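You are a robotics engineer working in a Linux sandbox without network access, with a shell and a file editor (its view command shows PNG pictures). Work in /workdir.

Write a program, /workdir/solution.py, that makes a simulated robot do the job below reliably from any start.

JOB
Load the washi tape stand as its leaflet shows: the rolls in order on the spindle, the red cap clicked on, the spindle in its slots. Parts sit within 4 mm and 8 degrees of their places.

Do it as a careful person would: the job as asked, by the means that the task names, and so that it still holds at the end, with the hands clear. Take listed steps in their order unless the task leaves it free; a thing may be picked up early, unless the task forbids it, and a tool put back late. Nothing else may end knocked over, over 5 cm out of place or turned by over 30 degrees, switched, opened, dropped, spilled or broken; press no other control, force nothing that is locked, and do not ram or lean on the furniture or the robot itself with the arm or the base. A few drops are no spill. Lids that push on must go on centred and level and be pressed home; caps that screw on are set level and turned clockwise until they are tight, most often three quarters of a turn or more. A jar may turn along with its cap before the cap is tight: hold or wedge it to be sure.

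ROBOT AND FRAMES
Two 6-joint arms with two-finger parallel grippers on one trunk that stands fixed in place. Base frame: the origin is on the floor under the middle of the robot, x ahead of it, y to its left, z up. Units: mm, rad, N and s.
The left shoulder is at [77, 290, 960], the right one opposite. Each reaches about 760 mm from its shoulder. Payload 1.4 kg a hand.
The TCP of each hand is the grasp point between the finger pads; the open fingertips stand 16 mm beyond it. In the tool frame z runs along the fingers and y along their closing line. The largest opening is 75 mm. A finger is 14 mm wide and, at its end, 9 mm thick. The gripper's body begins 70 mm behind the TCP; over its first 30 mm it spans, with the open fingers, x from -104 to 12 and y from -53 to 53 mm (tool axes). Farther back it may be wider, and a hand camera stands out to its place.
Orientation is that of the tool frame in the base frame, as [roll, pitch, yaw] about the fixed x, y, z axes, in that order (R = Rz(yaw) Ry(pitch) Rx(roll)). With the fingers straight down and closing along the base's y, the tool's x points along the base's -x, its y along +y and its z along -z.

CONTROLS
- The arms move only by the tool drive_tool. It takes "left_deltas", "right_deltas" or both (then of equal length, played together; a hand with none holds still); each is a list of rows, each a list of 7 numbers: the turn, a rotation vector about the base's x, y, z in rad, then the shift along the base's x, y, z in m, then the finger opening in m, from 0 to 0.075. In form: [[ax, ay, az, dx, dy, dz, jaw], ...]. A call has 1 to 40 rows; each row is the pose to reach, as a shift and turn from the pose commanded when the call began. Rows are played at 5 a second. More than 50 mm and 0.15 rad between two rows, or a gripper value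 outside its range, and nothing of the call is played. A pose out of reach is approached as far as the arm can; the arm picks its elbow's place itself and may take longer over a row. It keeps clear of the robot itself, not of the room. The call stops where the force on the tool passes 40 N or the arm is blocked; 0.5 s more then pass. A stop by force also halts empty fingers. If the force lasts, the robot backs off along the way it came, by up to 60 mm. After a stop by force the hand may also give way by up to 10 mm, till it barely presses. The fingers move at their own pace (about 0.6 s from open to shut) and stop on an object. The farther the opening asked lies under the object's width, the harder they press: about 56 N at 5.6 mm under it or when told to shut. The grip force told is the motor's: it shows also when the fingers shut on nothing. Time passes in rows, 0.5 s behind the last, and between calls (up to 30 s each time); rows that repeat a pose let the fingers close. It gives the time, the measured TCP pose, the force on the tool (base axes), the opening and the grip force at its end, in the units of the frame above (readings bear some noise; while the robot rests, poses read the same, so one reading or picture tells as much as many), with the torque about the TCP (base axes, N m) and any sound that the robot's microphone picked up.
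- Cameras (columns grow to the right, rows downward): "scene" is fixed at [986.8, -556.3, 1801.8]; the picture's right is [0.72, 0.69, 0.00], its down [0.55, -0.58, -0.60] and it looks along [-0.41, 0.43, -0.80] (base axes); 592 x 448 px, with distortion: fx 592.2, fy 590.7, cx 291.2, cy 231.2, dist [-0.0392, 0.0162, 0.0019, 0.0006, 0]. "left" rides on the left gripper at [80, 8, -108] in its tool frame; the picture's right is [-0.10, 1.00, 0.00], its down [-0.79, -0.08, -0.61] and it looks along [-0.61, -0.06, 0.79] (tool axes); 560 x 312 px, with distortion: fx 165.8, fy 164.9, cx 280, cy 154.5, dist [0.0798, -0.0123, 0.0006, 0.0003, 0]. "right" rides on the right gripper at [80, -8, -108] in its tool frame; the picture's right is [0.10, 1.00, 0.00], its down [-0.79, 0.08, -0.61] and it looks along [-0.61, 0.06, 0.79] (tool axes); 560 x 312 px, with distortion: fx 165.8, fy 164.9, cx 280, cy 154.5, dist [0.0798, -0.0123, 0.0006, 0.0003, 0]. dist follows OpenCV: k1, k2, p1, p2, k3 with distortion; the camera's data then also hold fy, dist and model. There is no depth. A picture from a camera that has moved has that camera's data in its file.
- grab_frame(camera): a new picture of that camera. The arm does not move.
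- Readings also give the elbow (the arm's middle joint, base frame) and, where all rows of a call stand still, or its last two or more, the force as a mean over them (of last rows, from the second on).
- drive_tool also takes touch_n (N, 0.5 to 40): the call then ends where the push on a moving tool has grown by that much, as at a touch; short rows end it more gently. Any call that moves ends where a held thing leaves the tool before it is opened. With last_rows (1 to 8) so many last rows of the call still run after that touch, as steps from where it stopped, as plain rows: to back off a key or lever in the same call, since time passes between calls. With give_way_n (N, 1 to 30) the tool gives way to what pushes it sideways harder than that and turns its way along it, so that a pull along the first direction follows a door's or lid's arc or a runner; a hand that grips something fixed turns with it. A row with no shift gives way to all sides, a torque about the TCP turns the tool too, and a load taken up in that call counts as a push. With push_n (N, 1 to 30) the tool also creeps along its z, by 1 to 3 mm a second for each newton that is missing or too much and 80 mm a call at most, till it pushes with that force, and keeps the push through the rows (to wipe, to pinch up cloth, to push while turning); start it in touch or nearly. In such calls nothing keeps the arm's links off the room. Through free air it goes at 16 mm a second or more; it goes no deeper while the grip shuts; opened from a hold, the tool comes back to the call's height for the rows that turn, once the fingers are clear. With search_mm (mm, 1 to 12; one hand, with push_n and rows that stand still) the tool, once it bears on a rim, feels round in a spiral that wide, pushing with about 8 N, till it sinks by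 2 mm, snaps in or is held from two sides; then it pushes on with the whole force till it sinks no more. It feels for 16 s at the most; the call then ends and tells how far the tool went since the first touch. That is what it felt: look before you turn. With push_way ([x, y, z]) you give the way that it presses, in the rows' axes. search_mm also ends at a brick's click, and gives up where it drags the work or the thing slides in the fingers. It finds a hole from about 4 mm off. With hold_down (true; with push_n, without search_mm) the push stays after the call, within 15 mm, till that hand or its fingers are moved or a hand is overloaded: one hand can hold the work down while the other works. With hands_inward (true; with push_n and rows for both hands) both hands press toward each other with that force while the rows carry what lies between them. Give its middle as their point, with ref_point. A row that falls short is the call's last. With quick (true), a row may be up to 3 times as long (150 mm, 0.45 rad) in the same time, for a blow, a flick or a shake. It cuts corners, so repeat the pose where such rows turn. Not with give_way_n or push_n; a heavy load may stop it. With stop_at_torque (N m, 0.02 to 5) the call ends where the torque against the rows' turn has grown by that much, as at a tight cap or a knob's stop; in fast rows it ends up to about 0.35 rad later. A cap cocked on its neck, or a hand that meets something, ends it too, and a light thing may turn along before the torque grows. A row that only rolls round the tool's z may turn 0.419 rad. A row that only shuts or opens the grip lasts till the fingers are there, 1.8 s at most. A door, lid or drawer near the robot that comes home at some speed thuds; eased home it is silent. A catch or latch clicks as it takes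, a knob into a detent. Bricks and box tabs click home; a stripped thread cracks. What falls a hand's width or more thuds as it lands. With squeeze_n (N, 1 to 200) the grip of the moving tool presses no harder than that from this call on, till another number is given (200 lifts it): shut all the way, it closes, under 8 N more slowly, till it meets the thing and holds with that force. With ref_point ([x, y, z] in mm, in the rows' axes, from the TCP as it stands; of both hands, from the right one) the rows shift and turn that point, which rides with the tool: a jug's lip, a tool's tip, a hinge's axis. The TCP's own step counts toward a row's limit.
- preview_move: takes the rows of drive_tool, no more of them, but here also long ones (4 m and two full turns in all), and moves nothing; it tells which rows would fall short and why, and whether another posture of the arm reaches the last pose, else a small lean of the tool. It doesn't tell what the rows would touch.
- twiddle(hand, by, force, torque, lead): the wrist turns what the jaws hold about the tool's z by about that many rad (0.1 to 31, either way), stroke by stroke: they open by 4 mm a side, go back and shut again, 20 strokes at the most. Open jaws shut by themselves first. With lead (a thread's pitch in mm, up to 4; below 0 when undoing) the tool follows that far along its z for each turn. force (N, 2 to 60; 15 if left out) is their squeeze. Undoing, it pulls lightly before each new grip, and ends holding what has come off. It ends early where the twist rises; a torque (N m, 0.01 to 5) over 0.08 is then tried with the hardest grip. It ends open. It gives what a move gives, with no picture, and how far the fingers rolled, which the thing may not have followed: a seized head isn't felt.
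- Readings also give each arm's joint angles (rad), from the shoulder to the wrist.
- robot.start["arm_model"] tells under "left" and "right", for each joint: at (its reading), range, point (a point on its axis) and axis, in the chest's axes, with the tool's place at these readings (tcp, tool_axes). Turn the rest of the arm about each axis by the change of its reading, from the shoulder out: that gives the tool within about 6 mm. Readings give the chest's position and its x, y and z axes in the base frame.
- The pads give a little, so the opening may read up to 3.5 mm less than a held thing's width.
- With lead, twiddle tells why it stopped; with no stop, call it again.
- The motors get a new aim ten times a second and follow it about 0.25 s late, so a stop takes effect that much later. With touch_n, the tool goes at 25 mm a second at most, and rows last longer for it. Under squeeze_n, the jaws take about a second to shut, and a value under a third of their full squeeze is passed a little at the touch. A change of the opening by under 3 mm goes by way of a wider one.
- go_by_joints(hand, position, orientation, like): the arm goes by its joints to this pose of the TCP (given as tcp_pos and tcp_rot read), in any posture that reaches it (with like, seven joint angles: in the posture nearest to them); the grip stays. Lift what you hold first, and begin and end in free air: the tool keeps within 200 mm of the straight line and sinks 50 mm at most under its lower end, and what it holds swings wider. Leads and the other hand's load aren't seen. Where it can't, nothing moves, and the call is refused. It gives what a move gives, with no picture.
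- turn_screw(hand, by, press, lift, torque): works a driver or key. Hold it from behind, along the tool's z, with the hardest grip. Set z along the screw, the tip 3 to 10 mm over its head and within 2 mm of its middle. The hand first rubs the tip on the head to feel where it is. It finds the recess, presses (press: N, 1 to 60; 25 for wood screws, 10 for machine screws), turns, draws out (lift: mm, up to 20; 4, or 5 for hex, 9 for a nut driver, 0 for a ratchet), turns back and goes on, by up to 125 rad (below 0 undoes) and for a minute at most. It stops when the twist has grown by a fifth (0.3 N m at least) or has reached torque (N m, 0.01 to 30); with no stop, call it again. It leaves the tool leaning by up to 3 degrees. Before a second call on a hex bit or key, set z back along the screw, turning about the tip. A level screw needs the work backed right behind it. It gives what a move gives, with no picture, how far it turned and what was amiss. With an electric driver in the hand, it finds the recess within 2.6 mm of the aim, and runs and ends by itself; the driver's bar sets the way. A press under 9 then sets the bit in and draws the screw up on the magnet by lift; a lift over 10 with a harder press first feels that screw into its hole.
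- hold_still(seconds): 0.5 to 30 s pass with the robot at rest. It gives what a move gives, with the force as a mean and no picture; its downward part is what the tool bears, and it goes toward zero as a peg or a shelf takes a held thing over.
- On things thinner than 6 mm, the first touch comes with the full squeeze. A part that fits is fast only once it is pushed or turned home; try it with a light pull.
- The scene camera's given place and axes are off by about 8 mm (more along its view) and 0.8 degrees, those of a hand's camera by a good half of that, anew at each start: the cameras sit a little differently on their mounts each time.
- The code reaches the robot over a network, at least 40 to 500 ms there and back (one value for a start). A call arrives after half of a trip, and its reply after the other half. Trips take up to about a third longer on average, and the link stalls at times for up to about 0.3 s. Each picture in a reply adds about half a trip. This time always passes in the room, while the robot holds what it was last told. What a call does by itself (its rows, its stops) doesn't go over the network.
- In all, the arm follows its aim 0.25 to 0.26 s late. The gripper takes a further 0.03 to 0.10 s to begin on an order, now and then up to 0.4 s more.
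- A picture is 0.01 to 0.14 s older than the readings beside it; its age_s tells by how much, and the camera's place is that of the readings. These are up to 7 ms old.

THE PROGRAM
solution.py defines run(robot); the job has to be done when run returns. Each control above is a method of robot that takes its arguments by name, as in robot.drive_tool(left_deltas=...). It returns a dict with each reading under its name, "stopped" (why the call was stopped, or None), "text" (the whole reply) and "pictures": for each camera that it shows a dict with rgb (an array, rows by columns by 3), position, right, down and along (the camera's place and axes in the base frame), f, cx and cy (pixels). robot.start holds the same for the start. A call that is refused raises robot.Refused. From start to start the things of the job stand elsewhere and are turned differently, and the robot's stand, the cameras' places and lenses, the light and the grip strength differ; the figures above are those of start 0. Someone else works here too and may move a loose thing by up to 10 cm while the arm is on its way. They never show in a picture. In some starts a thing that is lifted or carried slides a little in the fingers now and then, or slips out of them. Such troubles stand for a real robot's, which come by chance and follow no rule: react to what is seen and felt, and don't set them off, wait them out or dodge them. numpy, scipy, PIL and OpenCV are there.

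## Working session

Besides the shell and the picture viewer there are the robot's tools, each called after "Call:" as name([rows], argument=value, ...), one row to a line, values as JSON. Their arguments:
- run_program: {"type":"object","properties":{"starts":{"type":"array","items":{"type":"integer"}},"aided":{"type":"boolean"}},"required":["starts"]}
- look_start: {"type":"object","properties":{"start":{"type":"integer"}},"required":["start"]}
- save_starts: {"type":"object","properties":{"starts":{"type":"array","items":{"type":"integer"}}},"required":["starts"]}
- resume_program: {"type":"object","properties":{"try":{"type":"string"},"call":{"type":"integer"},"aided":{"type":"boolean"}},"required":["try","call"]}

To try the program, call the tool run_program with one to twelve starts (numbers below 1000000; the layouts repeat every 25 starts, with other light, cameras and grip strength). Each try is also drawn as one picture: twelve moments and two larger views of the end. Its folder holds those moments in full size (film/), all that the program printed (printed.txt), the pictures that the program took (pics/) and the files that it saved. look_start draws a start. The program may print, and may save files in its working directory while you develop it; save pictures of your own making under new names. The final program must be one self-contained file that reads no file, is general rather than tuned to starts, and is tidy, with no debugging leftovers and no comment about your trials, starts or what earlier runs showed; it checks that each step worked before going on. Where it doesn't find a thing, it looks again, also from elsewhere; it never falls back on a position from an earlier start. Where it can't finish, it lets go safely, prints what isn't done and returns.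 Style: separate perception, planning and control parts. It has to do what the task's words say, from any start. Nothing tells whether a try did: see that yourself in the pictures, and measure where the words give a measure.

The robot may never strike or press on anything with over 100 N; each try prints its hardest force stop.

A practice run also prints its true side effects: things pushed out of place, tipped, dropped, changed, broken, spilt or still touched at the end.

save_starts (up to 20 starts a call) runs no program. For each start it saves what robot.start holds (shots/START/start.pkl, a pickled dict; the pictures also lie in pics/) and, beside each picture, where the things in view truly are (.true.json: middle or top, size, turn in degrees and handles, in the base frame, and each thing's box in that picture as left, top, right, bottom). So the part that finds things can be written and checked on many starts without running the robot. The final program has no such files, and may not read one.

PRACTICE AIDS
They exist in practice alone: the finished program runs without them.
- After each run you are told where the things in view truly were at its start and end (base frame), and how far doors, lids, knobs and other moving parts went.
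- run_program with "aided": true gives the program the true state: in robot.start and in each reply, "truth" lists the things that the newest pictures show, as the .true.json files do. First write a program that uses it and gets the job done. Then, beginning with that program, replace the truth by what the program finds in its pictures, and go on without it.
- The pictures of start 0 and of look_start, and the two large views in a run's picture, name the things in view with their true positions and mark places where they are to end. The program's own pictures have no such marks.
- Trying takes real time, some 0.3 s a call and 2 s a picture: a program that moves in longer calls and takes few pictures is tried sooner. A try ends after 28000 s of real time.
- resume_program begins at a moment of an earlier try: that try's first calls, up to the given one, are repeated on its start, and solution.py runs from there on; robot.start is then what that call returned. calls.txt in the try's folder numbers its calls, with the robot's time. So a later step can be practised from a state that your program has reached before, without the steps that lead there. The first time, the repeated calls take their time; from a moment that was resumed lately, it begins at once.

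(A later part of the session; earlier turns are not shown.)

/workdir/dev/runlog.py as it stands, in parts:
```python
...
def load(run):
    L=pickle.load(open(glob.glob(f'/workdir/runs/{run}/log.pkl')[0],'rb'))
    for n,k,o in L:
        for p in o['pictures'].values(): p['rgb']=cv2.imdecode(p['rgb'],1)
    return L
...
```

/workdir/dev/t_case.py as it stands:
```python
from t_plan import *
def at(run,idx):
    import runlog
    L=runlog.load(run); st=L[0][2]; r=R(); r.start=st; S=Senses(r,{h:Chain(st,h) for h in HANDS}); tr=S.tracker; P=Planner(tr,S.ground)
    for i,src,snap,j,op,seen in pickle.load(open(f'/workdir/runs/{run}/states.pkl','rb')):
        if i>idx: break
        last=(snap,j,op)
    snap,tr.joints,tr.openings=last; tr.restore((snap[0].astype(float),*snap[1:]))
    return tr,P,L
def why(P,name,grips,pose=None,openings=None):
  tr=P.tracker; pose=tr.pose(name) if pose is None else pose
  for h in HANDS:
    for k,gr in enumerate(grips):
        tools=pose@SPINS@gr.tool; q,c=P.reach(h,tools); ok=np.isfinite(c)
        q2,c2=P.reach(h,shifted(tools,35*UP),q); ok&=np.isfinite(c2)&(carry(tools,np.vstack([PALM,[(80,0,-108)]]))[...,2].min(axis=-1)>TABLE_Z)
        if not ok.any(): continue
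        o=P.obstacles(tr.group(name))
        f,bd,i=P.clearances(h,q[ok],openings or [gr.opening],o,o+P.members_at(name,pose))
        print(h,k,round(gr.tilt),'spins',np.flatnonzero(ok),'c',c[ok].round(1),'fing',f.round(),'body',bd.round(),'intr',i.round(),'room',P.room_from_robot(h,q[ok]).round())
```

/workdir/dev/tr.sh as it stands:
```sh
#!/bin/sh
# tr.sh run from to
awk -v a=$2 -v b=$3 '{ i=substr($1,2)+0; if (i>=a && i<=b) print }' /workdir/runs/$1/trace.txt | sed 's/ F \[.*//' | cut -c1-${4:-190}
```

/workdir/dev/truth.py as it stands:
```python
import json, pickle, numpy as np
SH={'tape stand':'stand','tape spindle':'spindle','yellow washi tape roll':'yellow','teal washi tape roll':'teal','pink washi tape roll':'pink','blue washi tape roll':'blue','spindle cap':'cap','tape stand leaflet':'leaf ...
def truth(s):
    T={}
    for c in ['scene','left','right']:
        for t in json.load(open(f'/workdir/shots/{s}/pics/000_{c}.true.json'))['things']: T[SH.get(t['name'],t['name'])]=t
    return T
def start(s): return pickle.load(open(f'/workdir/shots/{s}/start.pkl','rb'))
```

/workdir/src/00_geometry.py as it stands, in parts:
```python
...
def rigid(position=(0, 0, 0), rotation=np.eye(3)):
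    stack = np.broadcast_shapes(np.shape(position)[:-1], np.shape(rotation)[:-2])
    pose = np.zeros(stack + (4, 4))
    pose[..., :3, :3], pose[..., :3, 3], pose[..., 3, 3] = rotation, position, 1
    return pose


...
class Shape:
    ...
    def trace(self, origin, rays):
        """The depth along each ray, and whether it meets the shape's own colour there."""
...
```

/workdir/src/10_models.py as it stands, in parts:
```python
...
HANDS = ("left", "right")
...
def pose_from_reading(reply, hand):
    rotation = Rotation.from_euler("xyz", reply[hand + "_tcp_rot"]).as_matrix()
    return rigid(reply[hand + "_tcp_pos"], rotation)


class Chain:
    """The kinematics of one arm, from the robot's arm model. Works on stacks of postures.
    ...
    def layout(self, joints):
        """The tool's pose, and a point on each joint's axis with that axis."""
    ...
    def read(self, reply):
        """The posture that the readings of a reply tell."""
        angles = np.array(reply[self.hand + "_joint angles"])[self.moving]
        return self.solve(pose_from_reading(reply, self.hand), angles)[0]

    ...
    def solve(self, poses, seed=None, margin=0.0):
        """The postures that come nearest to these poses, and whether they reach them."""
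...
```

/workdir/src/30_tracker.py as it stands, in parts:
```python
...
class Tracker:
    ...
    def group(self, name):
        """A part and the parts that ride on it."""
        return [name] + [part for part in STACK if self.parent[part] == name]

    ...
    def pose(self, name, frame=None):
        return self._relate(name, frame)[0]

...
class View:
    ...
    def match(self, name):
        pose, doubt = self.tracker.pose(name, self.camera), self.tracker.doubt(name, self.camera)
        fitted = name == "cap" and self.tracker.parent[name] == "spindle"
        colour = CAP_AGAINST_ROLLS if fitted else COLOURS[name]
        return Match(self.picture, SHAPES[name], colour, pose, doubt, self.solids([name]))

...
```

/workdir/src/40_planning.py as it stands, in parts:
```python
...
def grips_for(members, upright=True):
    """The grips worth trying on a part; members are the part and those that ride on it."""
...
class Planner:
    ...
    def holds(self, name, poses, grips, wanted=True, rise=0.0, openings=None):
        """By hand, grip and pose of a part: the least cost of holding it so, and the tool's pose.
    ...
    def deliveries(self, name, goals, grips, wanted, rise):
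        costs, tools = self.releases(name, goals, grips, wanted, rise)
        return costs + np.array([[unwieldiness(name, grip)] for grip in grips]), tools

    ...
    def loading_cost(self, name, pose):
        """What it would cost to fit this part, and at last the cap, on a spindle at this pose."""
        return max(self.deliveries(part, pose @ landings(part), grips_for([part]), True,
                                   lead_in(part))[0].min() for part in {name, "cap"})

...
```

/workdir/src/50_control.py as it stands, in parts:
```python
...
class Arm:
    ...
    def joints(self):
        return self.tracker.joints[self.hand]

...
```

```bash
cd /workdir/dev && cat runlog.py lib.py; cat > joints.py <<'E'
# joints.py run from to : commanded joint aims against readings (mrad)
from lib import *
import runlog
def calls(run,L=None):
    """yield (index, hand, q_before, aims (rows x 6), q_after, reply)"""
    L=L or pickle.load(open(f'/workdir/runs/{run}/log.pkl','rb')); st=L[0][2]; ch={h:Chain(st,h) for h in HANDS}
    cmd={h:pose_from_reading(st,h) for h in HANDS}; q={h:ch[h].read(st) for h in HANDS}
    for i,(n,k,o) in enumerate(L):
        if n=='go_by_joints':
            cmd[k['hand']]=rigid(k['position'],Rotation.from_euler('xyz',k['orientation']).as_matrix())
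        if n=='drive_tool':
            h=list(k)[0][:-7]; r=np.array(k[h+'_deltas'])
            P=rigid(cmd[h][:3,3]+r[:,3:6]*1000,Rotation.from_rotvec(r[:,:3]).as_matrix()@cmd[h][:3,:3])
            qa=ch[h].read(o); seed=np.linspace(q[h],qa,len(P)); A=ch[h].solve(P,seed)[0]
            bad=o['stopped'] or any('out of reach' in x for x in o)
            cmd[h]=pose_from_reading(o,h) if bad else P[-1]
            yield i,h,q[h],A,qa,o,bad,ch[h]
        if 'left_tcp_pos' in o: q={h:ch[h].read(o) for h in HANDS}
if __name__=='__main__':
    np.set_printoptions(precision=0,suppress=True,linewidth=220,formatter={'float':lambda x:'%5.0f'%x})
    for i,h,q0,A,q1,o,bad,ch in calls(sys.argv[1]):
        if int(sys.argv[2])<=i<=int(sys.argv[3]): print(i,h[0],'%2d'%len(A),'q',q1*1000,'moved',(q1-q0)*1000,'led-q',(A[-2]-q1)*1000,'aim-q',(A[-1]-q1)*1000,'F',np.round(o[h+'_force']).astype(int))
E
OMP_NUM_THREADS=1 python3 joints.py 027_start97 53 100
```

```text
from lib import *
def load(run):
    L=pickle.load(open(glob.glob(f'/workdir/runs/{run}/log.pkl')[0],'rb'))
    for n,k,o in L:
        for p in o['pictures'].values(): p['rgb']=cv2.imdecode(p['rgb'],1)
    return L
def moves(L):
    """yield (index, hand, q before, aims, q after)"""
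    st=L[0][2]; ch={h:Chain(st,h) for h in HANDS}; cmd={h:pose_from_reading(st,h) for h in HANDS}; q={h:ch[h].rest for h in HANDS}
    for i,(n,k,o) in enumerate(L):
        if n!='drive_tool': continue
        for h in HANDS:
            if h+'_deltas' not in k: continue
            r=np.array(k[h+'_deltas']); P=rigid(cmd[h][:3,3]+r[:,3:6]*1000,Rotation.from_rotvec(r[:,:3]).as_matrix()@cmd[h][:3,:3]); cmd[h]=P[-1]
            aims=ch[h].solve(P)[0]; after=ch[h].solve(pose_from_reading(o,h),aims[-1])[0]
            yield i,h,q[h],aims,after,o; q[h]=after
import os
os.environ['OMP_NUM_THREADS']=os.environ['OPENBLAS_NUM_THREADS']='1'
import glob,pickle,sys,time
for _f in sorted(glob.glob('/workdir/src/*.py')): exec(compile(open(_f).read(),_f,'exec'))
from truth import truth,start,SH
np.set_printoptions(suppress=True,linewidth=170,precision=2)
53 l  6 q [  139   401  2374  -176  1587   100] moved [   -2  -100   -14   102    -1     1] led-q [    1   -20   -18    23     0    -1] aim-q [    1     1    -5     4     0    -1] F [ 1  1 -1]
55 l 31 q [  667  1099   604   882  1598   114] moved [  528   698 -1770  1059    11    14] led-q [    7    34   -11    23    11     8] aim-q [    1    13     1     4    -2    -4] F [2 0 1]
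58 l  7 q [  667  1102   686   799  1589   119] moved [    0     3    83   -84    -9     5] led-q [    7   -15    -3   -10    16    12] aim-q [    0     6   -15     9     4    -0] F [ 3 -4  1]
59 l  7 q [  668  1113   664   815  1595   119] moved [    1    11   -22    16     6    -1] led-q [    7   -20    15   -19    13    12] aim-q [    0    -2     4    -3    -1     0] F [ 1 -1  0]
60 l  7 q [  670  1113   664   817  1592   119] moved [    2     0    -0     2    -3    -0] led-q [    5   -22    25   -24    15    13] aim-q [   -1    -3    10    -7     1     1] F [-1  0  0]
62 l  7 q [  668  1115   660   830  1593   116] moved [   -1     2    -4    13     0    -3] led-q [    6   -16    15   -22    16    13] aim-q [   -1     4    -5    -2     2     0] F [-1  1  1]
63 l  7 q [  667  1116   661   832  1590   116] moved [   -1     0     0     1    -2    -0] led-q [    7   -12    11   -23    19    13] aim-q [    0     5    -7    -3     5     1] F [-1 -1  0]
64 l  7 q [  668  1115   661   835  1595   116] moved [    1    -0     0     3     5     0] led-q [    7    -9     8   -27    16    13] aim-q [   -0     7    -9    -7     1     0] F [0 0 0]
66 l  7 q [  668  1124   644   835  1595   118] moved [    0     8   -17     0    -0     2] led-q [    6   -10    14   -24    13    13] aim-q [   -1     5    -1    -3    -2     1] F [-3  2  0]
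67 l  7 q [  670  1116   673   827  1592   119] moved [    2    -7    29    -8    -3     1] led-q [    4    -2   -12   -15    13    12] aim-q [   -3    13   -28     6    -1     0] F [-2  2  0]
68 l  7 q [  667  1128   636   842  1591   119] moved [   -3    12   -37    15    -1     0] led-q [    6    -8    12   -24    14    12] aim-q [   -0     4     2    -6     0    -0] F [-2  2 -2]
70 l  8 q [  666  1122   718   754  1591   119] moved [   -0    -6    83   -88     0     1] led-q [    1    28    10   -15     0     1] aim-q [    1    15    -5     4     0     1] F [1 0 1]
71 l  5 q [  668  1118   735   733  1593   120] moved [    1    -3    17   -20     2     1] led-q [   -0    33     5    -9    -1     1] aim-q [   -0    20    -9    10    -1     1] F [1 0 3]
72 l  6 q [  667  1114   745   726  1591   118] moved [   -0    -4    10    -8    -3    -1] led-q [    0    39     7     4     2     3] aim-q [    0    26    -7     4     2     3] F [2 0 2]
73 l  7 q [  667  1119   743   686  1591   119] moved [   -0     5    -2   -39     0     0] led-q [    0    36    21    10    -0     1] aim-q [    0    23     7    30    -0     1] F [-3  2  2]
76 l  5 q [  667  1160   580   824  1590   120] moved [   -0    42  -164   134    -1     1] led-q [   -0   -20     0    23     1    -0] aim-q [   -0   -33    14     4     1    -0] F [ 1 -1  0]
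80 l  5 q [  667  1144   572   889  1587   103] moved [    0   -16    -8    65    -3   -16] led-q [   -0   -14   -47    46   -13   -14] aim-q [   -0    -1   -33    26     1    -2] F [ 1 -1 -1]
83 l  7 q [  666  1115   651   821  1583   107] moved [   -1   -29    80   -67    -3     4] led-q [    7     4     4   -17    15    11] aim-q [    0    17   -10     3     1    -1] F [ 2 -2  1]
84 l  7 q [  666  1122   639   827  1583   105] moved [   -1     8   -12     6    -0    -2] led-q [    8     4    14   -19    16    12] aim-q [    2    13     1    -1     2     0] F [0 0 1]
85 l  7 q [  669  1127   639   833  1584   108] moved [    3     5    -0     6     1     2] led-q [    7     1    20   -25    15    10] aim-q [   -0    10     4    -7     1    -2] F [-2  2 -1]
87 l  7 q [  670  1112   674   815  1585   108] moved [    2   -15    36   -18     1     0] led-q [    4    11     1   -14    15     9] aim-q [   -3    20   -18     6     1    -2] F [ 3 -2  1]
88 l  7 q [  669  1121   663   823  1586   103] moved [   -2     9   -11     8     1    -5] led-q [    4     7     1   -17    14    12] aim-q [   -2    14   -12     1    -0     2] F [ 0 -1  0]
89 l  7 q [  668  1123   661   825  1588   108] moved [   -0     2    -2     2     2     5] led-q [    4     6     1   -18    11    10] aim-q [   -2    12   -11    -1    -2    -2] F [0 1 0]
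91 l  7 q [  667  1112   741   737  1586   107] moved [   -1   -11    80   -88    -2    -1] led-q [   -1    32    -2   -11    -0     1] aim-q [   -1    25   -13     7    -0     1] F [-2  1  1]
92 l  5 q [  667  1119   735   730  1587   107] moved [    0     7    -5    -7     1     1] led-q [   -1    27    16   -18    -2    -0] aim-q [   -1    20     5    -0    -2    -0] F [-4  2  2]
95 l  5 q [  666  1153   612   846  1587   108] moved [   -2    32  -121   115    -1     0] led-q [    0    -4   -43    38     0    -1] aim-q [    0   -12   -32    21     0    -1] F [ 0 -1 -2]
99 l 34 q [  495   438  2237   -64  1587   105] moved [ -171  -715  1625  -910     0    -3] led-q [   -4    16     4   -16    -2     4] aim-q [   -4     9    -7     2    -2     4] F [-1  1  1]
```

```bash
cd /workdir/dev && cat > lagdata.py <<'E'
from joints import *
import re,os
rows=[]
for d in sorted(glob.glob('/workdir/runs/02[1-9]_start*')):
    run=os.path.basename(d)
    if not os.path.exists(d+'/log.pkl'): continue
    T=open(d+'/trace.txt').read().split('\n'); kind={}; phase={}; cur=''
    for l in T:
        m=re.match(r'\[(\d+)\]\s+(\w+)(.*)',l)
        if not m: continue
        i=int(m.group(1))
        if m.group(2)=='PLAN': cur=' '.join(m.group(3).split()[:2])
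        if m.group(2) in('travel','glide','settle','press','jaw'): kind[i]=m.group(2); phase[i]=cur
    C=list(calls(run)); 
    for i,h,q0,A,q1,o,bad,ch in C:
        k=kind.get(i) or next(kind[j] for j in range(i,i+6) if j in kind) if any(j in kind for j in range(i,i+6)) else '?'
        tool,pts,axes=ch.layout(q1)
        rows.append(dict(run=run,i=i,h=h,kind=k,phase=phase.get(i,''),q0=q0,A=A,q1=q1,bad=bad,w=o[h+'_gripper_width'],gf=o[h+'_gripper_force'],F=np.array(o[h+'_force']),M=np.array(o[h+'_moment']),tool=tool,pts=pts,axes=axes,dz=tool[2,3]-ch.tool(q0)[2,3],t=o['t']))
pickle.dump(rows,open('/tmp/lag.pkl','wb')); print(len(rows))
E
OMP_NUM_THREADS=1 timeout 570 python3 lagdata.py
```

```text
8087
```

```bash
cd /workdir/dev && cat > /tmp/l.py <<'E'
import pickle,numpy as np
import matplotlib
E
python3 -c "import matplotlib" 2>&1; cat > /tmp/l.py <<'E'
import pickle,numpy as np
np.set_printoptions(precision=1,suppress=True,linewidth=200)
R=pickle.load(open('/tmp/lag.pkl','rb'))
def samples(j):
    S=[]
    for r in R:
        A=r['A']
        if r['bad'] or len(A)<4 or r['kind'] in('press','jaw','?'): continue
        lead=A[-2,j]-A[-1,j]
        if abs(lead)<0.002: continue
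        d=np.sign(lead)
        k=r['kind']
        if k=='glide': k='up' if r['dz']>0 else 'down'
        if k=='down' and 'deliver' in r['phase'] and r['dz']>-12: continue
        if k!='settle':
            steps=np.diff(A[:-2,j])
            last=steps[-3:]
            if (last*d<=0).any() or (r['q1'][j]-r['q0'][j])*d<0.02 and k!='travel': continue
            if k=='travel' and abs(A[-3,j]-A[max(0,len(A)-10),j])<0.03: continue
        p=r['pts']; rad=lambda x,o: np.cross(x-o,[0,0,-1.])@r['axes'][j]
        S.append((k,d,(A[-2,j]-r['q1'][j])*1000,r['q1'][2],r['run']+r['h'],np.hypot(*(r['tool'][:2,3]-p[0,:2]))))
    return S
for j in range(6):
    S=samples(j); print('joint',j)
    for k in('travel','up','down','settle'):
        for d in(-1,1):
            o=f'  {k:6s} {d:+d}'
            for lo,hi in((.4,.7),(.7,1.),(1.,1.4),(1.4,1.9),(1.9,3)):
                v=np.array([s[2] for s in S if s[0]==k and s[1]==d and lo<s[3]<=hi])
                o+=f' | {np.median(v):5.1f} ±{1.48*np.median(abs(v-np.median(v))):4.1f} n{len(v):3d}' if len(v)>4 else ' | '+' '*16
            print(o)
E
python3 /tmp/l.py
```

```text
Traceback (most recent call last):
  File "<string>", line 1, in <module>
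    import matplotlib
ModuleNotFoundError: No module named 'matplotlib'
joint 0
  travel -1 |  -7.3 ± 1.0 n  8 |  -7.0 ± 2.3 n 75 |  -7.5 ± 1.7 n 79 |  -7.3 ± 3.1 n 52 |  -9.5 ± 3.2 n302
  travel +1 |   7.7 ± 1.5 n 21 |   7.5 ± 1.4 n 90 |   7.4 ± 2.0 n118 |   7.5 ± 1.8 n120 |   8.1 ± 2.4 n 95
  up     -1 |                  |                  |                  |                  |                 
  up     +1 |                  |                  |                  |                  |                 
  down   -1 |                  |                  |                  |                  |                 
  down   +1 |                  |                  |                  |                  |                 
  settle -1 |                  |                  |                  |                  |                 
  settle +1 |   7.9 ± 2.1 n128 |   8.1 ± 1.7 n547 |   8.1 ± 1.9 n798 |   8.6 ± 1.9 n895 |   8.9 ± 2.3 n511
joint 1
  travel -1 |                  | -31.3 ±15.1 n 19 | -32.9 ± 3.1 n 45 | -29.1 ± 3.5 n 78 | -14.6 ± 4.3 n361
  travel +1 |  29.3 ±10.1 n 33 |  26.0 ± 5.9 n189 |  23.9 ± 4.8 n206 |  20.2 ± 4.2 n186 |  19.0 ± 3.4 n 89
  up     -1 | -36.7 ± 8.0 n 41 | -33.0 ± 5.4 n188 | -29.8 ± 5.7 n255 | -28.2 ± 4.4 n292 | -22.6 ± 5.0 n172
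  up     +1 |                  |                  |                  |                  |                 
  down   -1 |                  |                  | -14.7 ± 4.3 n  5 |                  |                 
  down   +1 |  30.7 ± 9.9 n 41 |  27.5 ± 5.2 n170 |  24.9 ± 4.1 n253 |  22.5 ± 3.3 n414 |  18.8 ± 3.7 n243
  settle -1 | -20.1 ±19.3 n 43 | -34.7 ± 6.8 n 30 |                  |                  |                 
  settle +1 |  21.4 ± 9.2 n 85 |  26.5 ± 6.0 n517 |  23.9 ± 4.4 n798 |  20.8 ± 4.0 n895 |  17.5 ± 4.2 n511
joint 2
  travel -1 | -16.9 ±23.8 n 29 | -23.6 ±10.6 n137 | -23.2 ± 6.1 n137 | -21.7 ± 7.1 n 67 | -18.9 ± 4.4 n 24
  travel +1 |  10.5 ±12.1 n 14 |  13.8 ±10.3 n 62 |  14.1 ± 6.4 n108 |  14.0 ± 4.8 n196 |  15.0 ± 3.8 n415
  up     -1 | -12.2 ±21.0 n 33 | -19.5 ± 7.5 n124 | -20.0 ± 7.1 n188 | -19.0 ± 6.4 n172 | -19.8 ± 3.8 n100
  up     +1 |  20.2 ±13.7 n 20 |  14.3 ± 9.5 n  8 |  15.8 ± 7.4 n  5 |                  |                 
  down   -1 |  -7.1 ±11.3 n 21 | -10.1 ± 9.9 n 15 |                  |                  |                 
  down   +1 |  23.4 ±15.3 n 10 |  11.4 ±11.4 n 94 |  13.0 ± 7.1 n245 |  13.1 ± 5.3 n281 |  12.7 ± 5.1 n151
  settle -1 | -18.6 ±11.4 n 21 | -25.4 ± 5.3 n 17 |                  | -19.0 ± 1.7 n  6 |                 
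  settle +1 |  14.0 ±17.4 n107 |  10.8 ±11.0 n530 |  11.7 ± 6.9 n798 |  11.9 ± 5.2 n889 |  11.4 ± 4.4 n511
joint 3
  travel -1 | -23.3 ± 8.6 n 22 | -22.4 ± 7.8 n130 | -20.6 ± 8.1 n172 | -24.6 ± 6.6 n231 | -26.3 ± 6.2 n154
  travel +1 |  23.3 ±11.2 n 19 |  18.2 ± 6.2 n 66 |  18.6 ± 5.0 n 66 |  19.1 ± 6.7 n 33 |  14.7 ± 4.2 n292
  up     -1 |                  |                  |                  |                  |                 
  up     +1 |  21.0 ±13.0 n 71 |  20.5 ± 6.3 n242 |  21.4 ± 5.7 n272 |  22.0 ± 5.4 n291 |  23.9 ± 4.1 n172
  down   -1 | -17.2 ±13.4 n 31 | -20.3 ± 7.7 n206 | -20.8 ± 6.3 n329 | -22.0 ± 6.4 n429 | -25.4 ± 6.2 n245
  down   +1 |                  |                  |                  |                  |                 
  settle -1 | -23.0 ± 7.7 n128 | -18.5 ± 7.2 n547 | -18.7 ± 5.3 n798 | -21.7 ± 6.4 n895 | -23.0 ± 5.5 n511
  settle +1 |                  |                  |                  |                  |                 
joint 4
  travel -1 | -16.9 ± 6.7 n 16 | -14.9 ± 3.6 n 65 | -13.8 ± 5.9 n 50 | -15.2 ± 5.1 n 38 | -14.7 ± 2.5 n196
  travel +1 |  15.8 ± 2.0 n 13 |  14.7 ± 3.6 n 48 |  14.4 ± 3.5 n 70 |  15.2 ± 3.2 n 67 |  14.6 ± 3.2 n 79
  up     -1 |                  |                  |                  |                  |                 
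  up     +1 |                  |                  |                  |                  |                 
  down   -1 |                  |                  |                  |                  |                 
  down   +1 |                  |                  |                  |  17.0 ± 8.2 n  5 |                 
  settle -1 |                  |                  |                  |                  |                 
  settle +1 |  15.4 ± 2.6 n128 |  15.7 ± 3.1 n547 |  15.9 ± 2.9 n798 |  15.2 ± 3.2 n895 |  15.1 ± 2.9 n511
joint 5
  travel -1 | -15.6 ± 4.8 n 18 | -12.6 ± 3.5 n 70 | -13.3 ± 4.1 n 62 | -11.8 ± 3.7 n 63 | -16.1 ± 3.7 n317
  travel +1 |  16.1 ± 4.6 n 19 |  14.3 ± 4.0 n 89 |  14.3 ± 3.8 n108 |  13.6 ± 5.2 n105 |  14.0 ± 3.5 n 67
  up     -1 |                  |                  |                  |                  |                 
  up     +1 |                  |                  |                  |                  |                 
  down   -1 |                  |                  |                  |                  |                 
  down   +1 |                  |                  |                  |                  |                 
  settle -1 |                  |                  |                  |                  |                 
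  settle +1 |  13.6 ± 2.0 n128 |  14.3 ± 2.6 n547 |  14.3 ± 2.5 n798 |  14.2 ± 2.7 n895 |  14.2 ± 2.7 n511
```

```bash
cd /workdir/dev && cat > t_feeds.py <<'E'
import pickle,numpy as np,re,glob,os,sys
R={(r['run'],r['i']):r for r in pickle.load(open('/tmp/lag.pkl','rb'))}
F=[]
for d in sorted(glob.glob('/workdir/runs/'+(sys.argv[1] if len(sys.argv)>1 else '02[1-9]')+'_start*')):
    run=os.path.basename(d); T=open(d+'/trace.txt').read().split('\n'); cur=None
    for l in T:
        m=re.match(r'\[(\d+)\] PLAN (\w+) deliver \S+ (\w+) (\S+)',l)
        if 'PLAN' in l or 'SETBACK' in l:
            if cur and cur['first'] is not None:
                cur['ok']='SETBACK' not in l; cur['why']=l[-30:]; F.append(cur)
            cur=None
        if m: cur=dict(run=run,i=int(m.group(1)),name=m.group(2),hand=m.group(3),tilt=int(m.group(4)),settles=0,first=None)
        if cur:
            k=re.match(r'\[(\d+)\]\s+(settle|glide) miss \[(.*?)\]',l)
            if k and k.group(2)=='settle': cur['settles']+=1; cur['elbow']=R[run,int(k.group(1))]['q1'][2]; cur['q']=R[run,int(k.group(1))]['q1']
            if k and k.group(2)=='glide' and cur['first'] is None and cur['settles']: cur['first']=np.array(k.group(3).split(),float)
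    if cur and cur['first'] is not None: cur['ok']=True; F.append(cur)
for names in (('yellow','teal','pink','blue'),('cap',),('spindle',)):
    print(names)
    for lo,hi in((.4,.7),(.7,.85),(.85,1.),(1.,1.2),(1.2,1.5),(1.5,1.9),(1.9,3)):
        f=[x for x in F if x['name'] in names and lo<x['elbow']<=hi]
        if f:
            m=np.array([x['first'] for x in f]); lat=np.hypot(m[:,0],m[:,1])
            print(f"  {lo}-{hi}: n {len(f)} fails {sum(not x['ok'] for x in f)} settles {np.mean([x['settles'] for x in f]):.1f} lateral med {np.median(lat):.1f} p90 {np.percentile(lat,90):.1f} z med {np.median(m[:,2]):.1f} sd {m[:,2].std():.1f}")
for x in F:
    if not x['ok']: print(x['run'],x['i'],x['name'],x['hand'],x['tilt'],x['q'].round(2),x['first'],x['why'])
E
python3 t_feeds.py
```

```text
('yellow', 'teal', 'pink', 'blue')
  0.4-0.7: n 5 fails 4 settles 2.2 lateral med 2.3 p90 2.8 z med 6.4 sd 1.3
  0.7-0.85: n 15 fails 3 settles 1.9 lateral med 1.5 p90 2.1 z med 3.1 sd 2.8
  0.85-1.0: n 15 fails 0 settles 1.5 lateral med 1.0 p90 1.2 z med -0.4 sd 1.7
  1.0-1.2: n 56 fails 0 settles 1.5 lateral med 0.9 p90 1.6 z med 0.9 sd 1.5
  1.2-1.5: n 74 fails 4 settles 1.4 lateral med 0.7 p90 1.7 z med 0.7 sd 1.2
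  1.5-1.9: n 64 fails 1 settles 1.2 lateral med 0.9 p90 2.3 z med 0.8 sd 1.5
  1.9-3: n 51 fails 0 settles 1.5 lateral med 0.8 p90 2.3 z med 0.7 sd 1.5
('cap',)
  0.4-0.7: n 2 fails 2 settles 2.0 lateral med 3.2 p90 5.0 z med 13.2 sd 3.5
  0.7-0.85: n 5 fails 2 settles 2.8 lateral med 0.7 p90 4.5 z med 0.2 sd 4.0
  0.85-1.0: n 5 fails 0 settles 2.2 lateral med 0.7 p90 1.3 z med -2.7 sd 1.6
  1.0-1.2: n 13 fails 0 settles 2.2 lateral med 0.6 p90 1.4 z med 0.4 sd 1.9
  1.2-1.5: n 14 fails 0 settles 1.8 lateral med 0.7 p90 1.3 z med 0.6 sd 1.4
  1.5-1.9: n 20 fails 0 settles 2.2 lateral med 0.9 p90 1.4 z med 0.9 sd 0.6
  1.9-3: n 5 fails 0 settles 2.4 lateral med 0.5 p90 0.8 z med -0.3 sd 0.8
('spindle',)
  0.7-0.85: n 4 fails 2 settles 1.0 lateral med 1.2 p90 1.7 z med 9.4 sd 9.9
  0.85-1.0: n 1 fails 0 settles 2.0 lateral med 0.9 p90 0.9 z med -0.1 sd 0.0
  1.0-1.2: n 4 fails 0 settles 2.0 lateral med 0.7 p90 1.0 z med 0.1 sd 0.9
  1.2-1.5: n 13 fails 2 settles 2.2 lateral med 1.0 p90 1.9 z med 0.5 sd 3.0
  1.5-1.9: n 27 fails 2 settles 2.0 lateral med 1.0 p90 1.7 z med 0.7 sd 2.8
  1.9-3: n 15 fails 0 settles 1.7 lateral med 0.8 p90 1.6 z med 0.7 sd 0.5
021_start50 86 blue left 20 [ 0.55  0.72  1.31  0.74  1.57 -0.11] [ 0.9 -0.6  3.2] ue did not go over the spindle
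021_start65 130 blue right 50 [0.68 1.14 0.73 0.41 1.63 0.1 ] [1.3 1.1 6.9] ue did not go over the spindle
021_start65 196 cap left 29 [0.33 1.04 0.78 0.9  1.6  0.06] [ 2.4 -0.5  6.6] ap did not go over the spindle
021_start67 44 teal right 12 [ 0.51  1.    0.76  1.15  1.55 -0.04] [1.3 1.  7. ] al did not go over the spindle
024_start11 12 yellow left 50 [0.74 0.82 1.31 0.15 1.56 0.06] [ 0.8 -1.6  4.6] ow did not go over the spindle
024_start14 62 yellow left 42 [-0.07  0.76  1.37  0.32  1.32 -0.33] [0.9 1.5 3.1] ow did not go over the spindle
025_start15 121 blue right 49 [0.67 1.16 0.69 0.43 1.56 0.04] [0.8 0.2 3.3] ue did not go over the spindle
025_start15 196 spindle right 62 [0.48 0.81 1.5  0.49 1.15 1.77] [ 0.9 -0.   0.3] ndle did not go into the slots
025_start15 217 spindle right 62 [ 0.96  1.2   0.79  1.04  2.27 -0.84] [ 1.6  0.8 20. ] ndle did not go into the slots
025_start15 252 spindle left -40 [ 0.42  0.65  1.8   0.09  0.97 -0.58] [ 2.  -1.7  9. ] ndle did not go into the slots
026_start79 162 spindle right -46 [0.92 0.88 1.28 0.46 2.25 1.03] [ 1.6  0.9 11.4] ndle did not go into the slots
027_start88 70 pink left 20 [ 0.53  1.02  0.75  1.    1.52 -0.15] [1.4 0.  6.3] nk did not go over the spindle
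027_start89 106 blue left 41 [-0.01  0.71  1.45  0.26  1.63  0.02] [1.3 0.9 3.8] ue did not go over the spindle
027_start90 78 teal right 49 [0.68 1.22 0.55 0.54 1.66 0.14] [1.7 1.5 6.8] al did not go over the spindle
027_start90 174 blue left 50 [ 0.31  0.71  1.59  0.05  1.49 -0.07] [2.4 0.5 4.3] ue did not go over the spindle
027_start90 217 cap left 29 [0.37 1.06 0.72 0.97 1.81 0.44] [ 5.3 -2.7  9. ] ap did not go over the spindle
027_start90 234 cap left 28 [ 0.28  1.14  0.56  1.07  1.28 -0.48] [ 1.  -0.4  9.7] ap did not go over the spindle
027_start90 289 cap left 28 [0.36 1.13 0.54 1.06 1.73 0.31] [ 5.2 -1.4 16.7] ap did not go over the spindle
027_start90 356 spindle right 62 [ 0.96  1.19  0.8   1.05  2.28 -0.81] [ 0.7 -0.6 18.1] ndle did not go into the slots
027_start90 371 spindle right 62 [0.48 0.8  1.55 0.39 1.13 1.77] [ 0.5  0.  12.2] ndle did not go into the slots
027_start97 54 pink left 35 [0.67 1.13 0.64 0.84 1.59 0.12] [ 2.9 -1.1  6.4] nk did not go over the spindle
027_start97 79 pink left 34 [0.67 1.12 0.66 0.83 1.59 0.11] [ 2.1 -1.   6.6] nk did not go over the spindle
```

```bash
cd /workdir/dev && cat > /tmp/c.py <<'E'
import sys; sys.path.insert(0,'/workdir/dev')
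from t_case import *
tr,P,L=at('027_start97',140)
name='spindle'
print(tr.pose(name)[:3,3],tr.pose(name)[:3,2],[(n,tr.pose(n,'spindle')[:3,3]) for n in tr.group(name)[1:]],tr.pose('stand')[:3,3])
G=grips_for(tr.group(name),False)
why(P,name,G)
c,t=P.holds(name,[tr.pose(name)],G); print(c[...,0].round(1))
spots=P.spots(name); print([s[:2,3].round() for s in spots],[P.loading_cost('pink',s) for s in spots])
print(P.deliveries(name,np.array(spots),G,True,30)[0].min(axis=2).round(1))
E
OMP_NUM_THREADS=1 python3 /tmp/c.py | cut -c1-220; cd ..; dev/tr.sh 027_start96 0 200 220 | grep -B14 -A12 "40 N" | cut -c1-250
```

```text
[508.6  -67.19 754.99] [-0.37  0.93 -0.  ] [('yellow', array([-0.01,  0.62, 18.97])), ('teal', array([-0.22, -0.55, 34.63]))] [532.69  65.79 729.48]
left 0 -60 spins [12 13 14 15 16 17 18 19 20 21 22] c [0.4 0.3 0.2 0.1 0.1 0.1 0.1 0.1 0.2 0.2 0.8] fing [-3. -3. -4. -5. -5. -5. -5. -5. -5. -6. -6.] body [ 1. 15. 29. 29. 26. 24. 22. 18. 18. 16.  8.] intr [0. 0. 0. 0. 
left 1 -45 spins [13 14 15 16 17 18 19 20 21 22 23 24] c [0.3 0.2 0.2 0.1 0.1 0.1 0.2 0.2 0.2 0.3 0.3 0.9] fing [-4. -3. -5. -5. -5. -5. -5. -5. -6. -7. -4. -7.] body [ 7. 16. 19. 28. 25. 21. 18. 19. 17.  6. -2. -4.] int
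left 5 -60 spins [12 13 14 15 16 17 18 19 20 21] c [0.4 0.3 0.2 0.1 0.1 0.1 0.1 0.1 0.2 0.2] fing [-7. -5. -4. -3. -5. -5. -5. -5. -6. -5.] body [ 1. 15. 23. 21. 21. 20. 17. 13. 16. 15.] intr [0. 0. 0. 0. 0. 0. 0. 0. 0. 
left 6 -45 spins [13 14 15 16 17 18 19 20 21 22 23 24] c [0.3 0.2 0.2 0.1 0.1 0.1 0.1 0.2 0.2 0.3 0.3 1.6] fing [-5. -5. -4. -5. -5. -5. -5. -6. -6. -5. -6. -7.] body [ 7. 16. 17. 18. 16. 13. 13. 14. 15.  9.  1. -7.] int
left 10 -60 spins [12 13 14 15 16 17 18 19 20 21] c [0.4 0.3 0.2 0.1 0.1 0.1 0.1 0.1 0.1 0.3] fing [-6. -5. -2. -1. -2. -4. -4. -5. -5. -5.] body [ 1. 15. 26. 22. 21. 20. 17. 12. 11. 13.] intr [0. 0. 0. 0. 0. 0. 0. 0. 0.
left 11 -45 spins [13 14 15 16 17 18 19 20 21 22 23] c [0.3 0.2 0.1 0.1 0.1 0.1 0.1 0.2 0.2 0.3 0.3] fing [-5. -2.  0. -3. -5. -5. -5. -5. -5. -5. -6.] body [ 7. 15. 11. 11.  9.  6.  8.  8.  8.  8.  5.] intr [0. 0. 0. 0.
right 0 -60 spins [12] c [2.2] fing [-3.] body [1.] intr [0.] room [56.]
right 2 60 spins [33 34] c [0.3 1. ] fing [-4. -5.] body [-2. -0.] intr [0. 0.] room [28. 26.]
right 3 70 spins [31 32 33 34 35] c [0.5 0.4 0.4 0.3 1.2] fing [-5. -5. -5. -5. -5.] body [-4.  0.  9. 18. 25.] intr [0. 0. 0. 0. 0.] room [48. 42. 37. 33. 31.]
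right 4 78 spins [31 32 33 34 35] c [0.5 0.4 0.4 0.3 0.3] fing [-4. -5. -5. -4. -5.] body [ 2. 11. 21. 26. 26.] intr [0. 0. 0. 0. 0.] room [53. 49. 44. 39. 36.]
right 5 -60 spins [12 13] c [1.6 2.6] fing [-7. -5.] body [ 1. 15.] intr [0. 0.] room [60. 58.]
right 7 60 spins [33 34] c [0.4 0.4] fing [-5. -5.] body [-5. -3.] intr [0. 0.] room [34. 32.]
right 8 70 spins [31 32 33 34 35] c [0.5 0.4 0.4 0.3 0.5] fing [-5. -5. -5. -5. -5.] body [-6. -5.  5. 15. 21.] intr [0. 0. 0. 0. 0.] room [53. 48. 43. 39. 36.]
right 9 78 spins [31 32 33 34 35] c [0.5 0.4 0.4 0.3 0.3] fing [-4. -5. -5. -5. -5.] body [ 3.  6. 17. 25. 24.] intr [0. 0. 0. 0. 0.] room [59. 54. 50. 45. 42.]
right 10 -60 spins [12 13 14 15 16 17 18] c [1.3 1.9 2.4 2.6 2.5 2.3 2.6] fing [-6. -5. -2. -1. -2. -4. -4.] body [ 1. 15. 26. 22. 21. 20. 17.] intr [0. 0. 0. 0. 0. 0. 0.] room [64. 62. 61. 60. 57. 55. 55.]
right 12 60 spins [33 34] c [0.4 0.4] fing [-5. -5.] body [-7. -3.] intr [0. 0.] room [40. 38.]
right 13 70 spins [31 32 33 34 35] c [0.5 0.4 0.4 0.4 0.3] fing [-5. -2. -5. -5. -5.] body [-5.  0.  5. 15. 15.] intr [0. 0. 0. 0. 0.] room [58. 53. 49. 44. 42.]
right 14 78 spins [31 32 33 34 35] c [0.5 0.4 0.4 0.4 0.4] fing [-4. -1. -2. -4. -5.] body [ 6. 12. 17. 23. 20.] intr [0. 0. 0. 0. 0.] room [64. 60. 55. 50. 47.]
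[[inf inf inf inf inf inf inf inf inf inf inf inf inf inf inf]
 [inf inf inf inf inf inf inf inf inf inf inf inf inf inf inf]]
[array([422., 242.]), array([402.,  17.]), array([476., 159.]), array([529., -88.]), array([403., 177.]), array([479., -33.])] [np.float64(5.0390254326567e-05), np.float64(1.1509271231468943e-05), np.float64(0.0001025326
[[0.5 0.4 0.  0.  0.  0.5 0.4 0.  0.  1.6 inf inf inf inf inf]
 [0.7 0.6 0.  0.  0.  0.7 0.6 0.  0.  1.7 inf inf inf inf inf]]
[74]   glide miss [ 1.1 -0.9  0.5] [-0.2 -0.2 -0.1]
[75]   look left  st82 sp65 ca91 ye52 te74 pi90 bl65
[75] PLAN blue pick 2.3 left 50 [649. -17. 730.] [649. -17. 730.] 
[76]   travel left 3 [643. -14. 796.] miss [-1.2 -1.1  3. ] [0.  0.1 0. ]
[77]   look left  st65 bl88
[80]   settle miss [ 3.  -0.7  1.4] [-0.1 -0.3 -0. ]
[81]   look left  st62 bl85
[82]   glide miss [0.6 1.  2.3] [ 0.1 -0.1  0.1]
[83]   look left  st40 bl62
[84]   glide miss [ -2.5   1.6 -13.1] [0.5 0.9 0.1]
[85]   glide miss [-3.4  2.1  0.1] [ 0.3  0.3 -0.1]
[86]   look left  st34!0.5 bl64
[86]   find stand False [538. -40. 730.] tilt 0
[87]   glide miss [ -4.4   2.7 -13.2] [0.5 1.  0.1]
[88]    ODD drive_tool stopped in row 4 (left hand): the force on the tool passed its limit at 40 N (the readings are from after the stop); the commanded pose is now the measured one {}
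[88] SETBACK the left arm did not get there: stopped in row 4 (left hand): the force on the tool passed its limit at 40 N (the readings are from after the stop); the commanded pose is now the measured one
[90]   glide miss [ -2.3   1.7 -10.5] [0.3 0.7 0.1]
[93]   look scene st87 sp34!0.5 ca92 ye52 te77 pi87 bl93
[93]   look left  st83 bl94
[93]   look right st78 sp11!0.2 ye41 te50 pi77 bl51
[93] SURVEY st(537, -40, 760) sp(343, 72, 784) ca(430, 55, 738) bl(647, -15, 739) lost 
[93] PLAN blue pick 4.0 right 41 [648. -16. 730.] [648. -16. 730.] 
[95]   travel left 2 [ 239.  316. 1015.] miss [-1.4  1.2  0.3] [ 0.2 -0.3 -0. ]
[96]   travel right 2 [640. -21. 782.] miss [ -3.6  -2.  -10.9] [-0.4  1.3 -0. ]
[97]   look right st73 bl67
[100]   settle miss [-4.  -3.2 -7.3] [-0.1  1.  -0.2]
[101]   look right st91 bl90
[102]   glide miss [-1.3 -1.4 -1.8] [-0.3  0.3 -0.3]
```

```bash
cd /workdir/dev && OMP_NUM_THREADS=1 python3 joints.py 027_start96 76 106; cat > t_picks.py <<'E'
import pickle,numpy as np,re,glob,os,sys
R={(r['run'],r['i']):r for r in pickle.load(open('/tmp/lag.pkl','rb'))}
F=[]
for d in sorted(glob.glob('/workdir/runs/'+(sys.argv[1] if len(sys.argv)>1 else '02[1-9]')+'_start*')):
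    run=os.path.basename(d); T=open(d+'/trace.txt').read().split('\n'); cur=None
    for l in T:
        m=re.match(r'\[(\d+)\] PLAN (\w+) (pick|drag) \S+ (\w+) (\S+)',l)
        if 'PLAN' in l or 'SETBACK' in l:
            if cur and 'elbow' in cur:
                cur['ok']='SETBACK' not in l or 'moved' in l or 'inject' in l; cur['why']=l[-90:]; F.append(cur)
            cur=None
        if m: cur=dict(run=run,i=int(m.group(1)),name=m.group(2),act=m.group(3),hand=m.group(4),tilt=m.group(5),glides=0)
        if cur:
            k=re.match(r'\[(\d+)\]\s+(settle|glide|travel) miss \[(.*?)\]',l)
            if k and k.group(2)=='settle': cur['elbow']=R[run,int(k.group(1))]['q1'][2]
            if k and k.group(2)=='glide': cur['glides']+=1
for lo,hi in((.3,.55),(.55,.62),(.62,.7),(.7,.85),(.85,1.),(1.,1.2),(1.2,1.5),(1.5,1.9),(1.9,3)):
    f=[x for x in F if x['act']=='pick' and lo<x['elbow']<=hi]
    if f: print(f"  {lo}-{hi}: n {len(f)} fails {sum(not x['ok'] for x in f)} redo {sum(x['glides']>2 for x in f)}")
for x in F:
    if not x['ok'] or x['act']=='drag': print(x['run'],x['i'],x['name'],x['act'],x['hand'],x['tilt'],round(x['elbow'],2),'' if x['ok'] else x['why'])
E
python3 t_picks.py
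```

```text
76 l 19 q [  441  1214   873   193  1366  -100] moved [ -216   964 -1051  -403  -174  -150] led-q [   -9    25    11   -25   -15   -14] aim-q [    0     5    -4    -7     0     1] F [3 0 0]
78 l  7 q [  442  1230   895   136  1369   -97] moved [    1    16    22   -58     4     3] led-q [    7    25    12   -18    14    15] aim-q [   -2     5    -3    -0    -2    -0] F [0 0 1]
79 l  7 q [  439  1228   905   133  1369  -101] moved [   -3    -2    11    -3    -0    -4] led-q [    7    33     2   -16    11    17] aim-q [   -1    10   -14     2    -3     3] F [-3  0  1]
80 l  7 q [  436  1247   873   141  1365  -101] moved [   -3    20   -32     8    -4    -0] led-q [    9    19    28   -23    13    18] aim-q [    2    -6    15    -5     0     4] F [0 1 0]
82 l  8 q [  436  1293   896    76  1363  -101] moved [    1    46    22   -65    -1     1] led-q [    2    29    16   -23   -15     5] aim-q [    2     6    -3    -3    -2     5] F [-2  1  0]
84 l  4 q [  436  1274   894   114  1365  -100] moved [   -0   -19    -1    39     2     0] led-q [    1   -46    23    19    -2     3] aim-q [    1   -22     5    -2    -2     3] F [ 5 -1 -1]
85 l  4 q [  437  1280   930    62  1360  -101] moved [    1     6    35   -53    -6    -1] led-q [    1    44   -15   -15   -14     6] aim-q [    1    20   -33     5    -1     6] F [-3  2  1]
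87 l  4 q [  436  1250   949    92  1360  -101] moved [   -1   -29    19    31     1    -0] led-q [    1   -35     4    27    -1     3] aim-q [    1    -6   -14     8    -1     3] F [ 0  0 -1]
88 l  4 q [  436  1299   894    82  1362  -102] moved [    0    49   -54   -10     1    -1] led-q [    3    38   -22   -26    -1     6] aim-q [    3     9    -4    -7    -1     6] F [ 4 -2  3]
90 l  9 q [  435  1160   872   258  1361  -102] moved [   -1  -139   -23   176    -0     0] led-q [    2   -32   -32    28     0     3] aim-q [    2    -2   -14    10     0     3] F [3 0 0]
95 l 25 q [  -39  -315  1927  1396  1470  -570] moved [ -474 -1474  1053  1140   109  -469] led-q [   -3   -11    11    20    11    -7] aim-q [    5    19    -7     2    -2     7] F [0 0 0]
96 r 25 q [  437  1326   595   492  1432  -203] moved [  436  1630 -1329  -866   -89   398] led-q [    8     3   -14   -29   -10    11] aim-q [    1   -19     5   -10     3    -1] F [ 5  2 -1]
98 r  7 q [  453  1354   523   486  1439  -178] moved [   16    28   -72    -7     6    26] led-q [    9    16    44   -31    18    11] aim-q [    2    -6    25   -12     5    -1] F [-5 -2  2]
99 r  7 q [  453  1370   577   468  1441  -183] moved [    1    16    54   -17     2    -5] led-q [   10    -4     4   -21    19    15] aim-q [    3   -24   -21     1     4     3] F [ 7  4 -2]
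100 r  7 q [  452  1338   591   458  1440  -175] moved [   -2   -32    14   -10    -1     8] led-q [   13    16   -24    -7    22     9] aim-q [    5     1   -43    13     6    -3] F [-3 -2 -1]
102 r  7 q [  454  1391   589   407  1449  -174] moved [    2    54    -2   -51     9     1] led-q [    3    15   -30   -13    15    -4] aim-q [    3    -2   -17     4    -1    -4] F [5 2 0]
104 r  4 q [  451  1377   548   463  1446  -175] moved [   -3   -14   -41    56    -3    -1] led-q [    6   -44     6     7     7     0] aim-q [    6   -25    22    -9     7     0] F [ 5  3 -1]
105 r  5 q [  456  1368   625   390  1450  -175] moved [    5   -10    77   -73     3     0] led-q [   12    38   -36     1    -1    -2] aim-q [    3    20   -52    17    -1    -2] F [-3 -2  0]
  0.3-0.55: n 3 fails 3 redo 2
  0.55-0.62: n 8 fails 1 redo 4
  0.62-0.7: n 5 fails 0 redo 0
  0.7-0.85: n 44 fails 6 redo 9
  0.85-1.0: n 82 fails 3 redo 32
  1.0-1.2: n 52 fails 1 redo 10
  1.2-1.5: n 90 fails 0 redo 6
  1.5-1.9: n 87 fails 2 redo 10
  1.9-3: n 85 fails 3 redo 4
021_start45 34 teal drag left 0 0.7 [50] SETBACK the left arm did not get there: the fingers won't come down round the teal
021_start45 55 teal drag left 33 0.65 [70] SETBACK the left arm did not get there: the fingers won't come down round the teal
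021_start45 75 teal drag left 33 0.62 [90] SETBACK the left arm did not get there: the fingers won't come down round the teal
021_start45 95 teal drag left 0 0.69 [110] SETBACK the left arm did not get there: the fingers won't come down round the teal
021_start45 115 teal drag right 29 0.78 [131] SETBACK the right arm did not get there: the fingers won't come down round the teal
021_start45 136 teal drag right 24 0.61 [151] SETBACK the right arm did not get there: the fingers won't come down round the teal
021_start45 156 teal drag right 0 0.7 [171] SETBACK the right arm did not get there: the fingers won't come down round the teal
021_start45 176 teal drag left 0 0.69 [193] SETBACK the left arm did not get there: the fingers won't come down round the teal
021_start45 198 teal drag left 0 0.65 [214] SETBACK the left arm did not get there: the fingers won't come down round the teal
021_start45 219 teal drag right 24 0.77 [234] SETBACK the right arm did not get there: the fingers won't come down round the teal
021_start45 239 teal drag right 0 0.64 [254] SETBACK the right arm did not get there: the fingers won't come down round the teal
021_start45 259 teal drag right 34 0.57 [268] SETBACK the teal is not where it should be
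021_start45 273 teal drag right 34 0.59 [280] SETBACK the teal is not where it should be
021_start45 285 teal drag right 34 0.61 [294] SETBACK the teal is not where it should be
021_start45 299 teal drag right 34 0.61 [307] SETBACK the teal is not where it should be
021_start45 312 teal pick right 46 0.51 [324] SETBACK the teal is not where it should be
021_start65 0 yellow pick left 41 0.5 [7] SETBACK the left arm did not get there: it is out of reach
022_start45 37 teal drag left 33 0.87 
022_start45 49 teal pick left 53 0.91 [64] SETBACK the left arm did not get there: the fingers won't come down round the teal
022_start45 69 teal drag left 40 0.94 
022_start45 158 cap pick left 20 1.07 [166] SETBACK the fingers did not close on the cap
022_start59 0 yellow drag right 40 0.76 
022_start70 23 teal drag left 29 0.78 
023_start0 145 cap pick left 12 0.71 [154] SETBACK the cap is not where it should be
023_start0 159 cap pick left 12 0.75 [166] SETBACK the cap is not where it should be
023_start0 171 cap pick left 12 0.73 [179] SETBACK the cap is not where it should be
023_start0 184 cap pick left 12 0.74 [191] SETBACK the cap is not where it should be
023_start0 196 cap pick left 12 0.73 [203] SETBACK the cap is not where it should be
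023_start0 208 cap pick left 12 0.72 [215] SETBACK the cap is not where it should be
023_start10 0 yellow pick left 35 0.61 w 40 (left hand): the held thing left the tool; the commanded pose is now the measured one
023_start2 123 cap pick left 20 1.9 [134] SETBACK the left arm did not get there: it is out of reach
023_start3 93 cap pick left 12 2.39 [103] SETBACK the left arm did not get there: it is out of reach
024_start14 18 yellow pick left 35 0.92 [33] SETBACK the left arm did not get there: the fingers won't come down round the yellow
024_start14 38 yellow drag left 0 1.86 
024_start2 175 cap pick left -70 1.93 [186] SETBACK the cap is not where it should be
024_start3 104 cap pick left 12 2.39 w 31 (left hand): the held thing left the tool; the commanded pose is now the measured one
025_start17 97 cap pick right 20 1.63 the right arm did not get there: right hand out of reach, approached as far as the arm can
026_start84 0 yellow drag right 40 0.8 
027_start90 0 yellow pick left 41 0.55 [11] SETBACK the left arm did not get there: it is out of reach
027_start95 33 teal drag right 50 0.79 
027_start96 75 blue pick left 50 0.87 at 40 N (the readings are from after the stop); the commanded pose is now the measured one
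```

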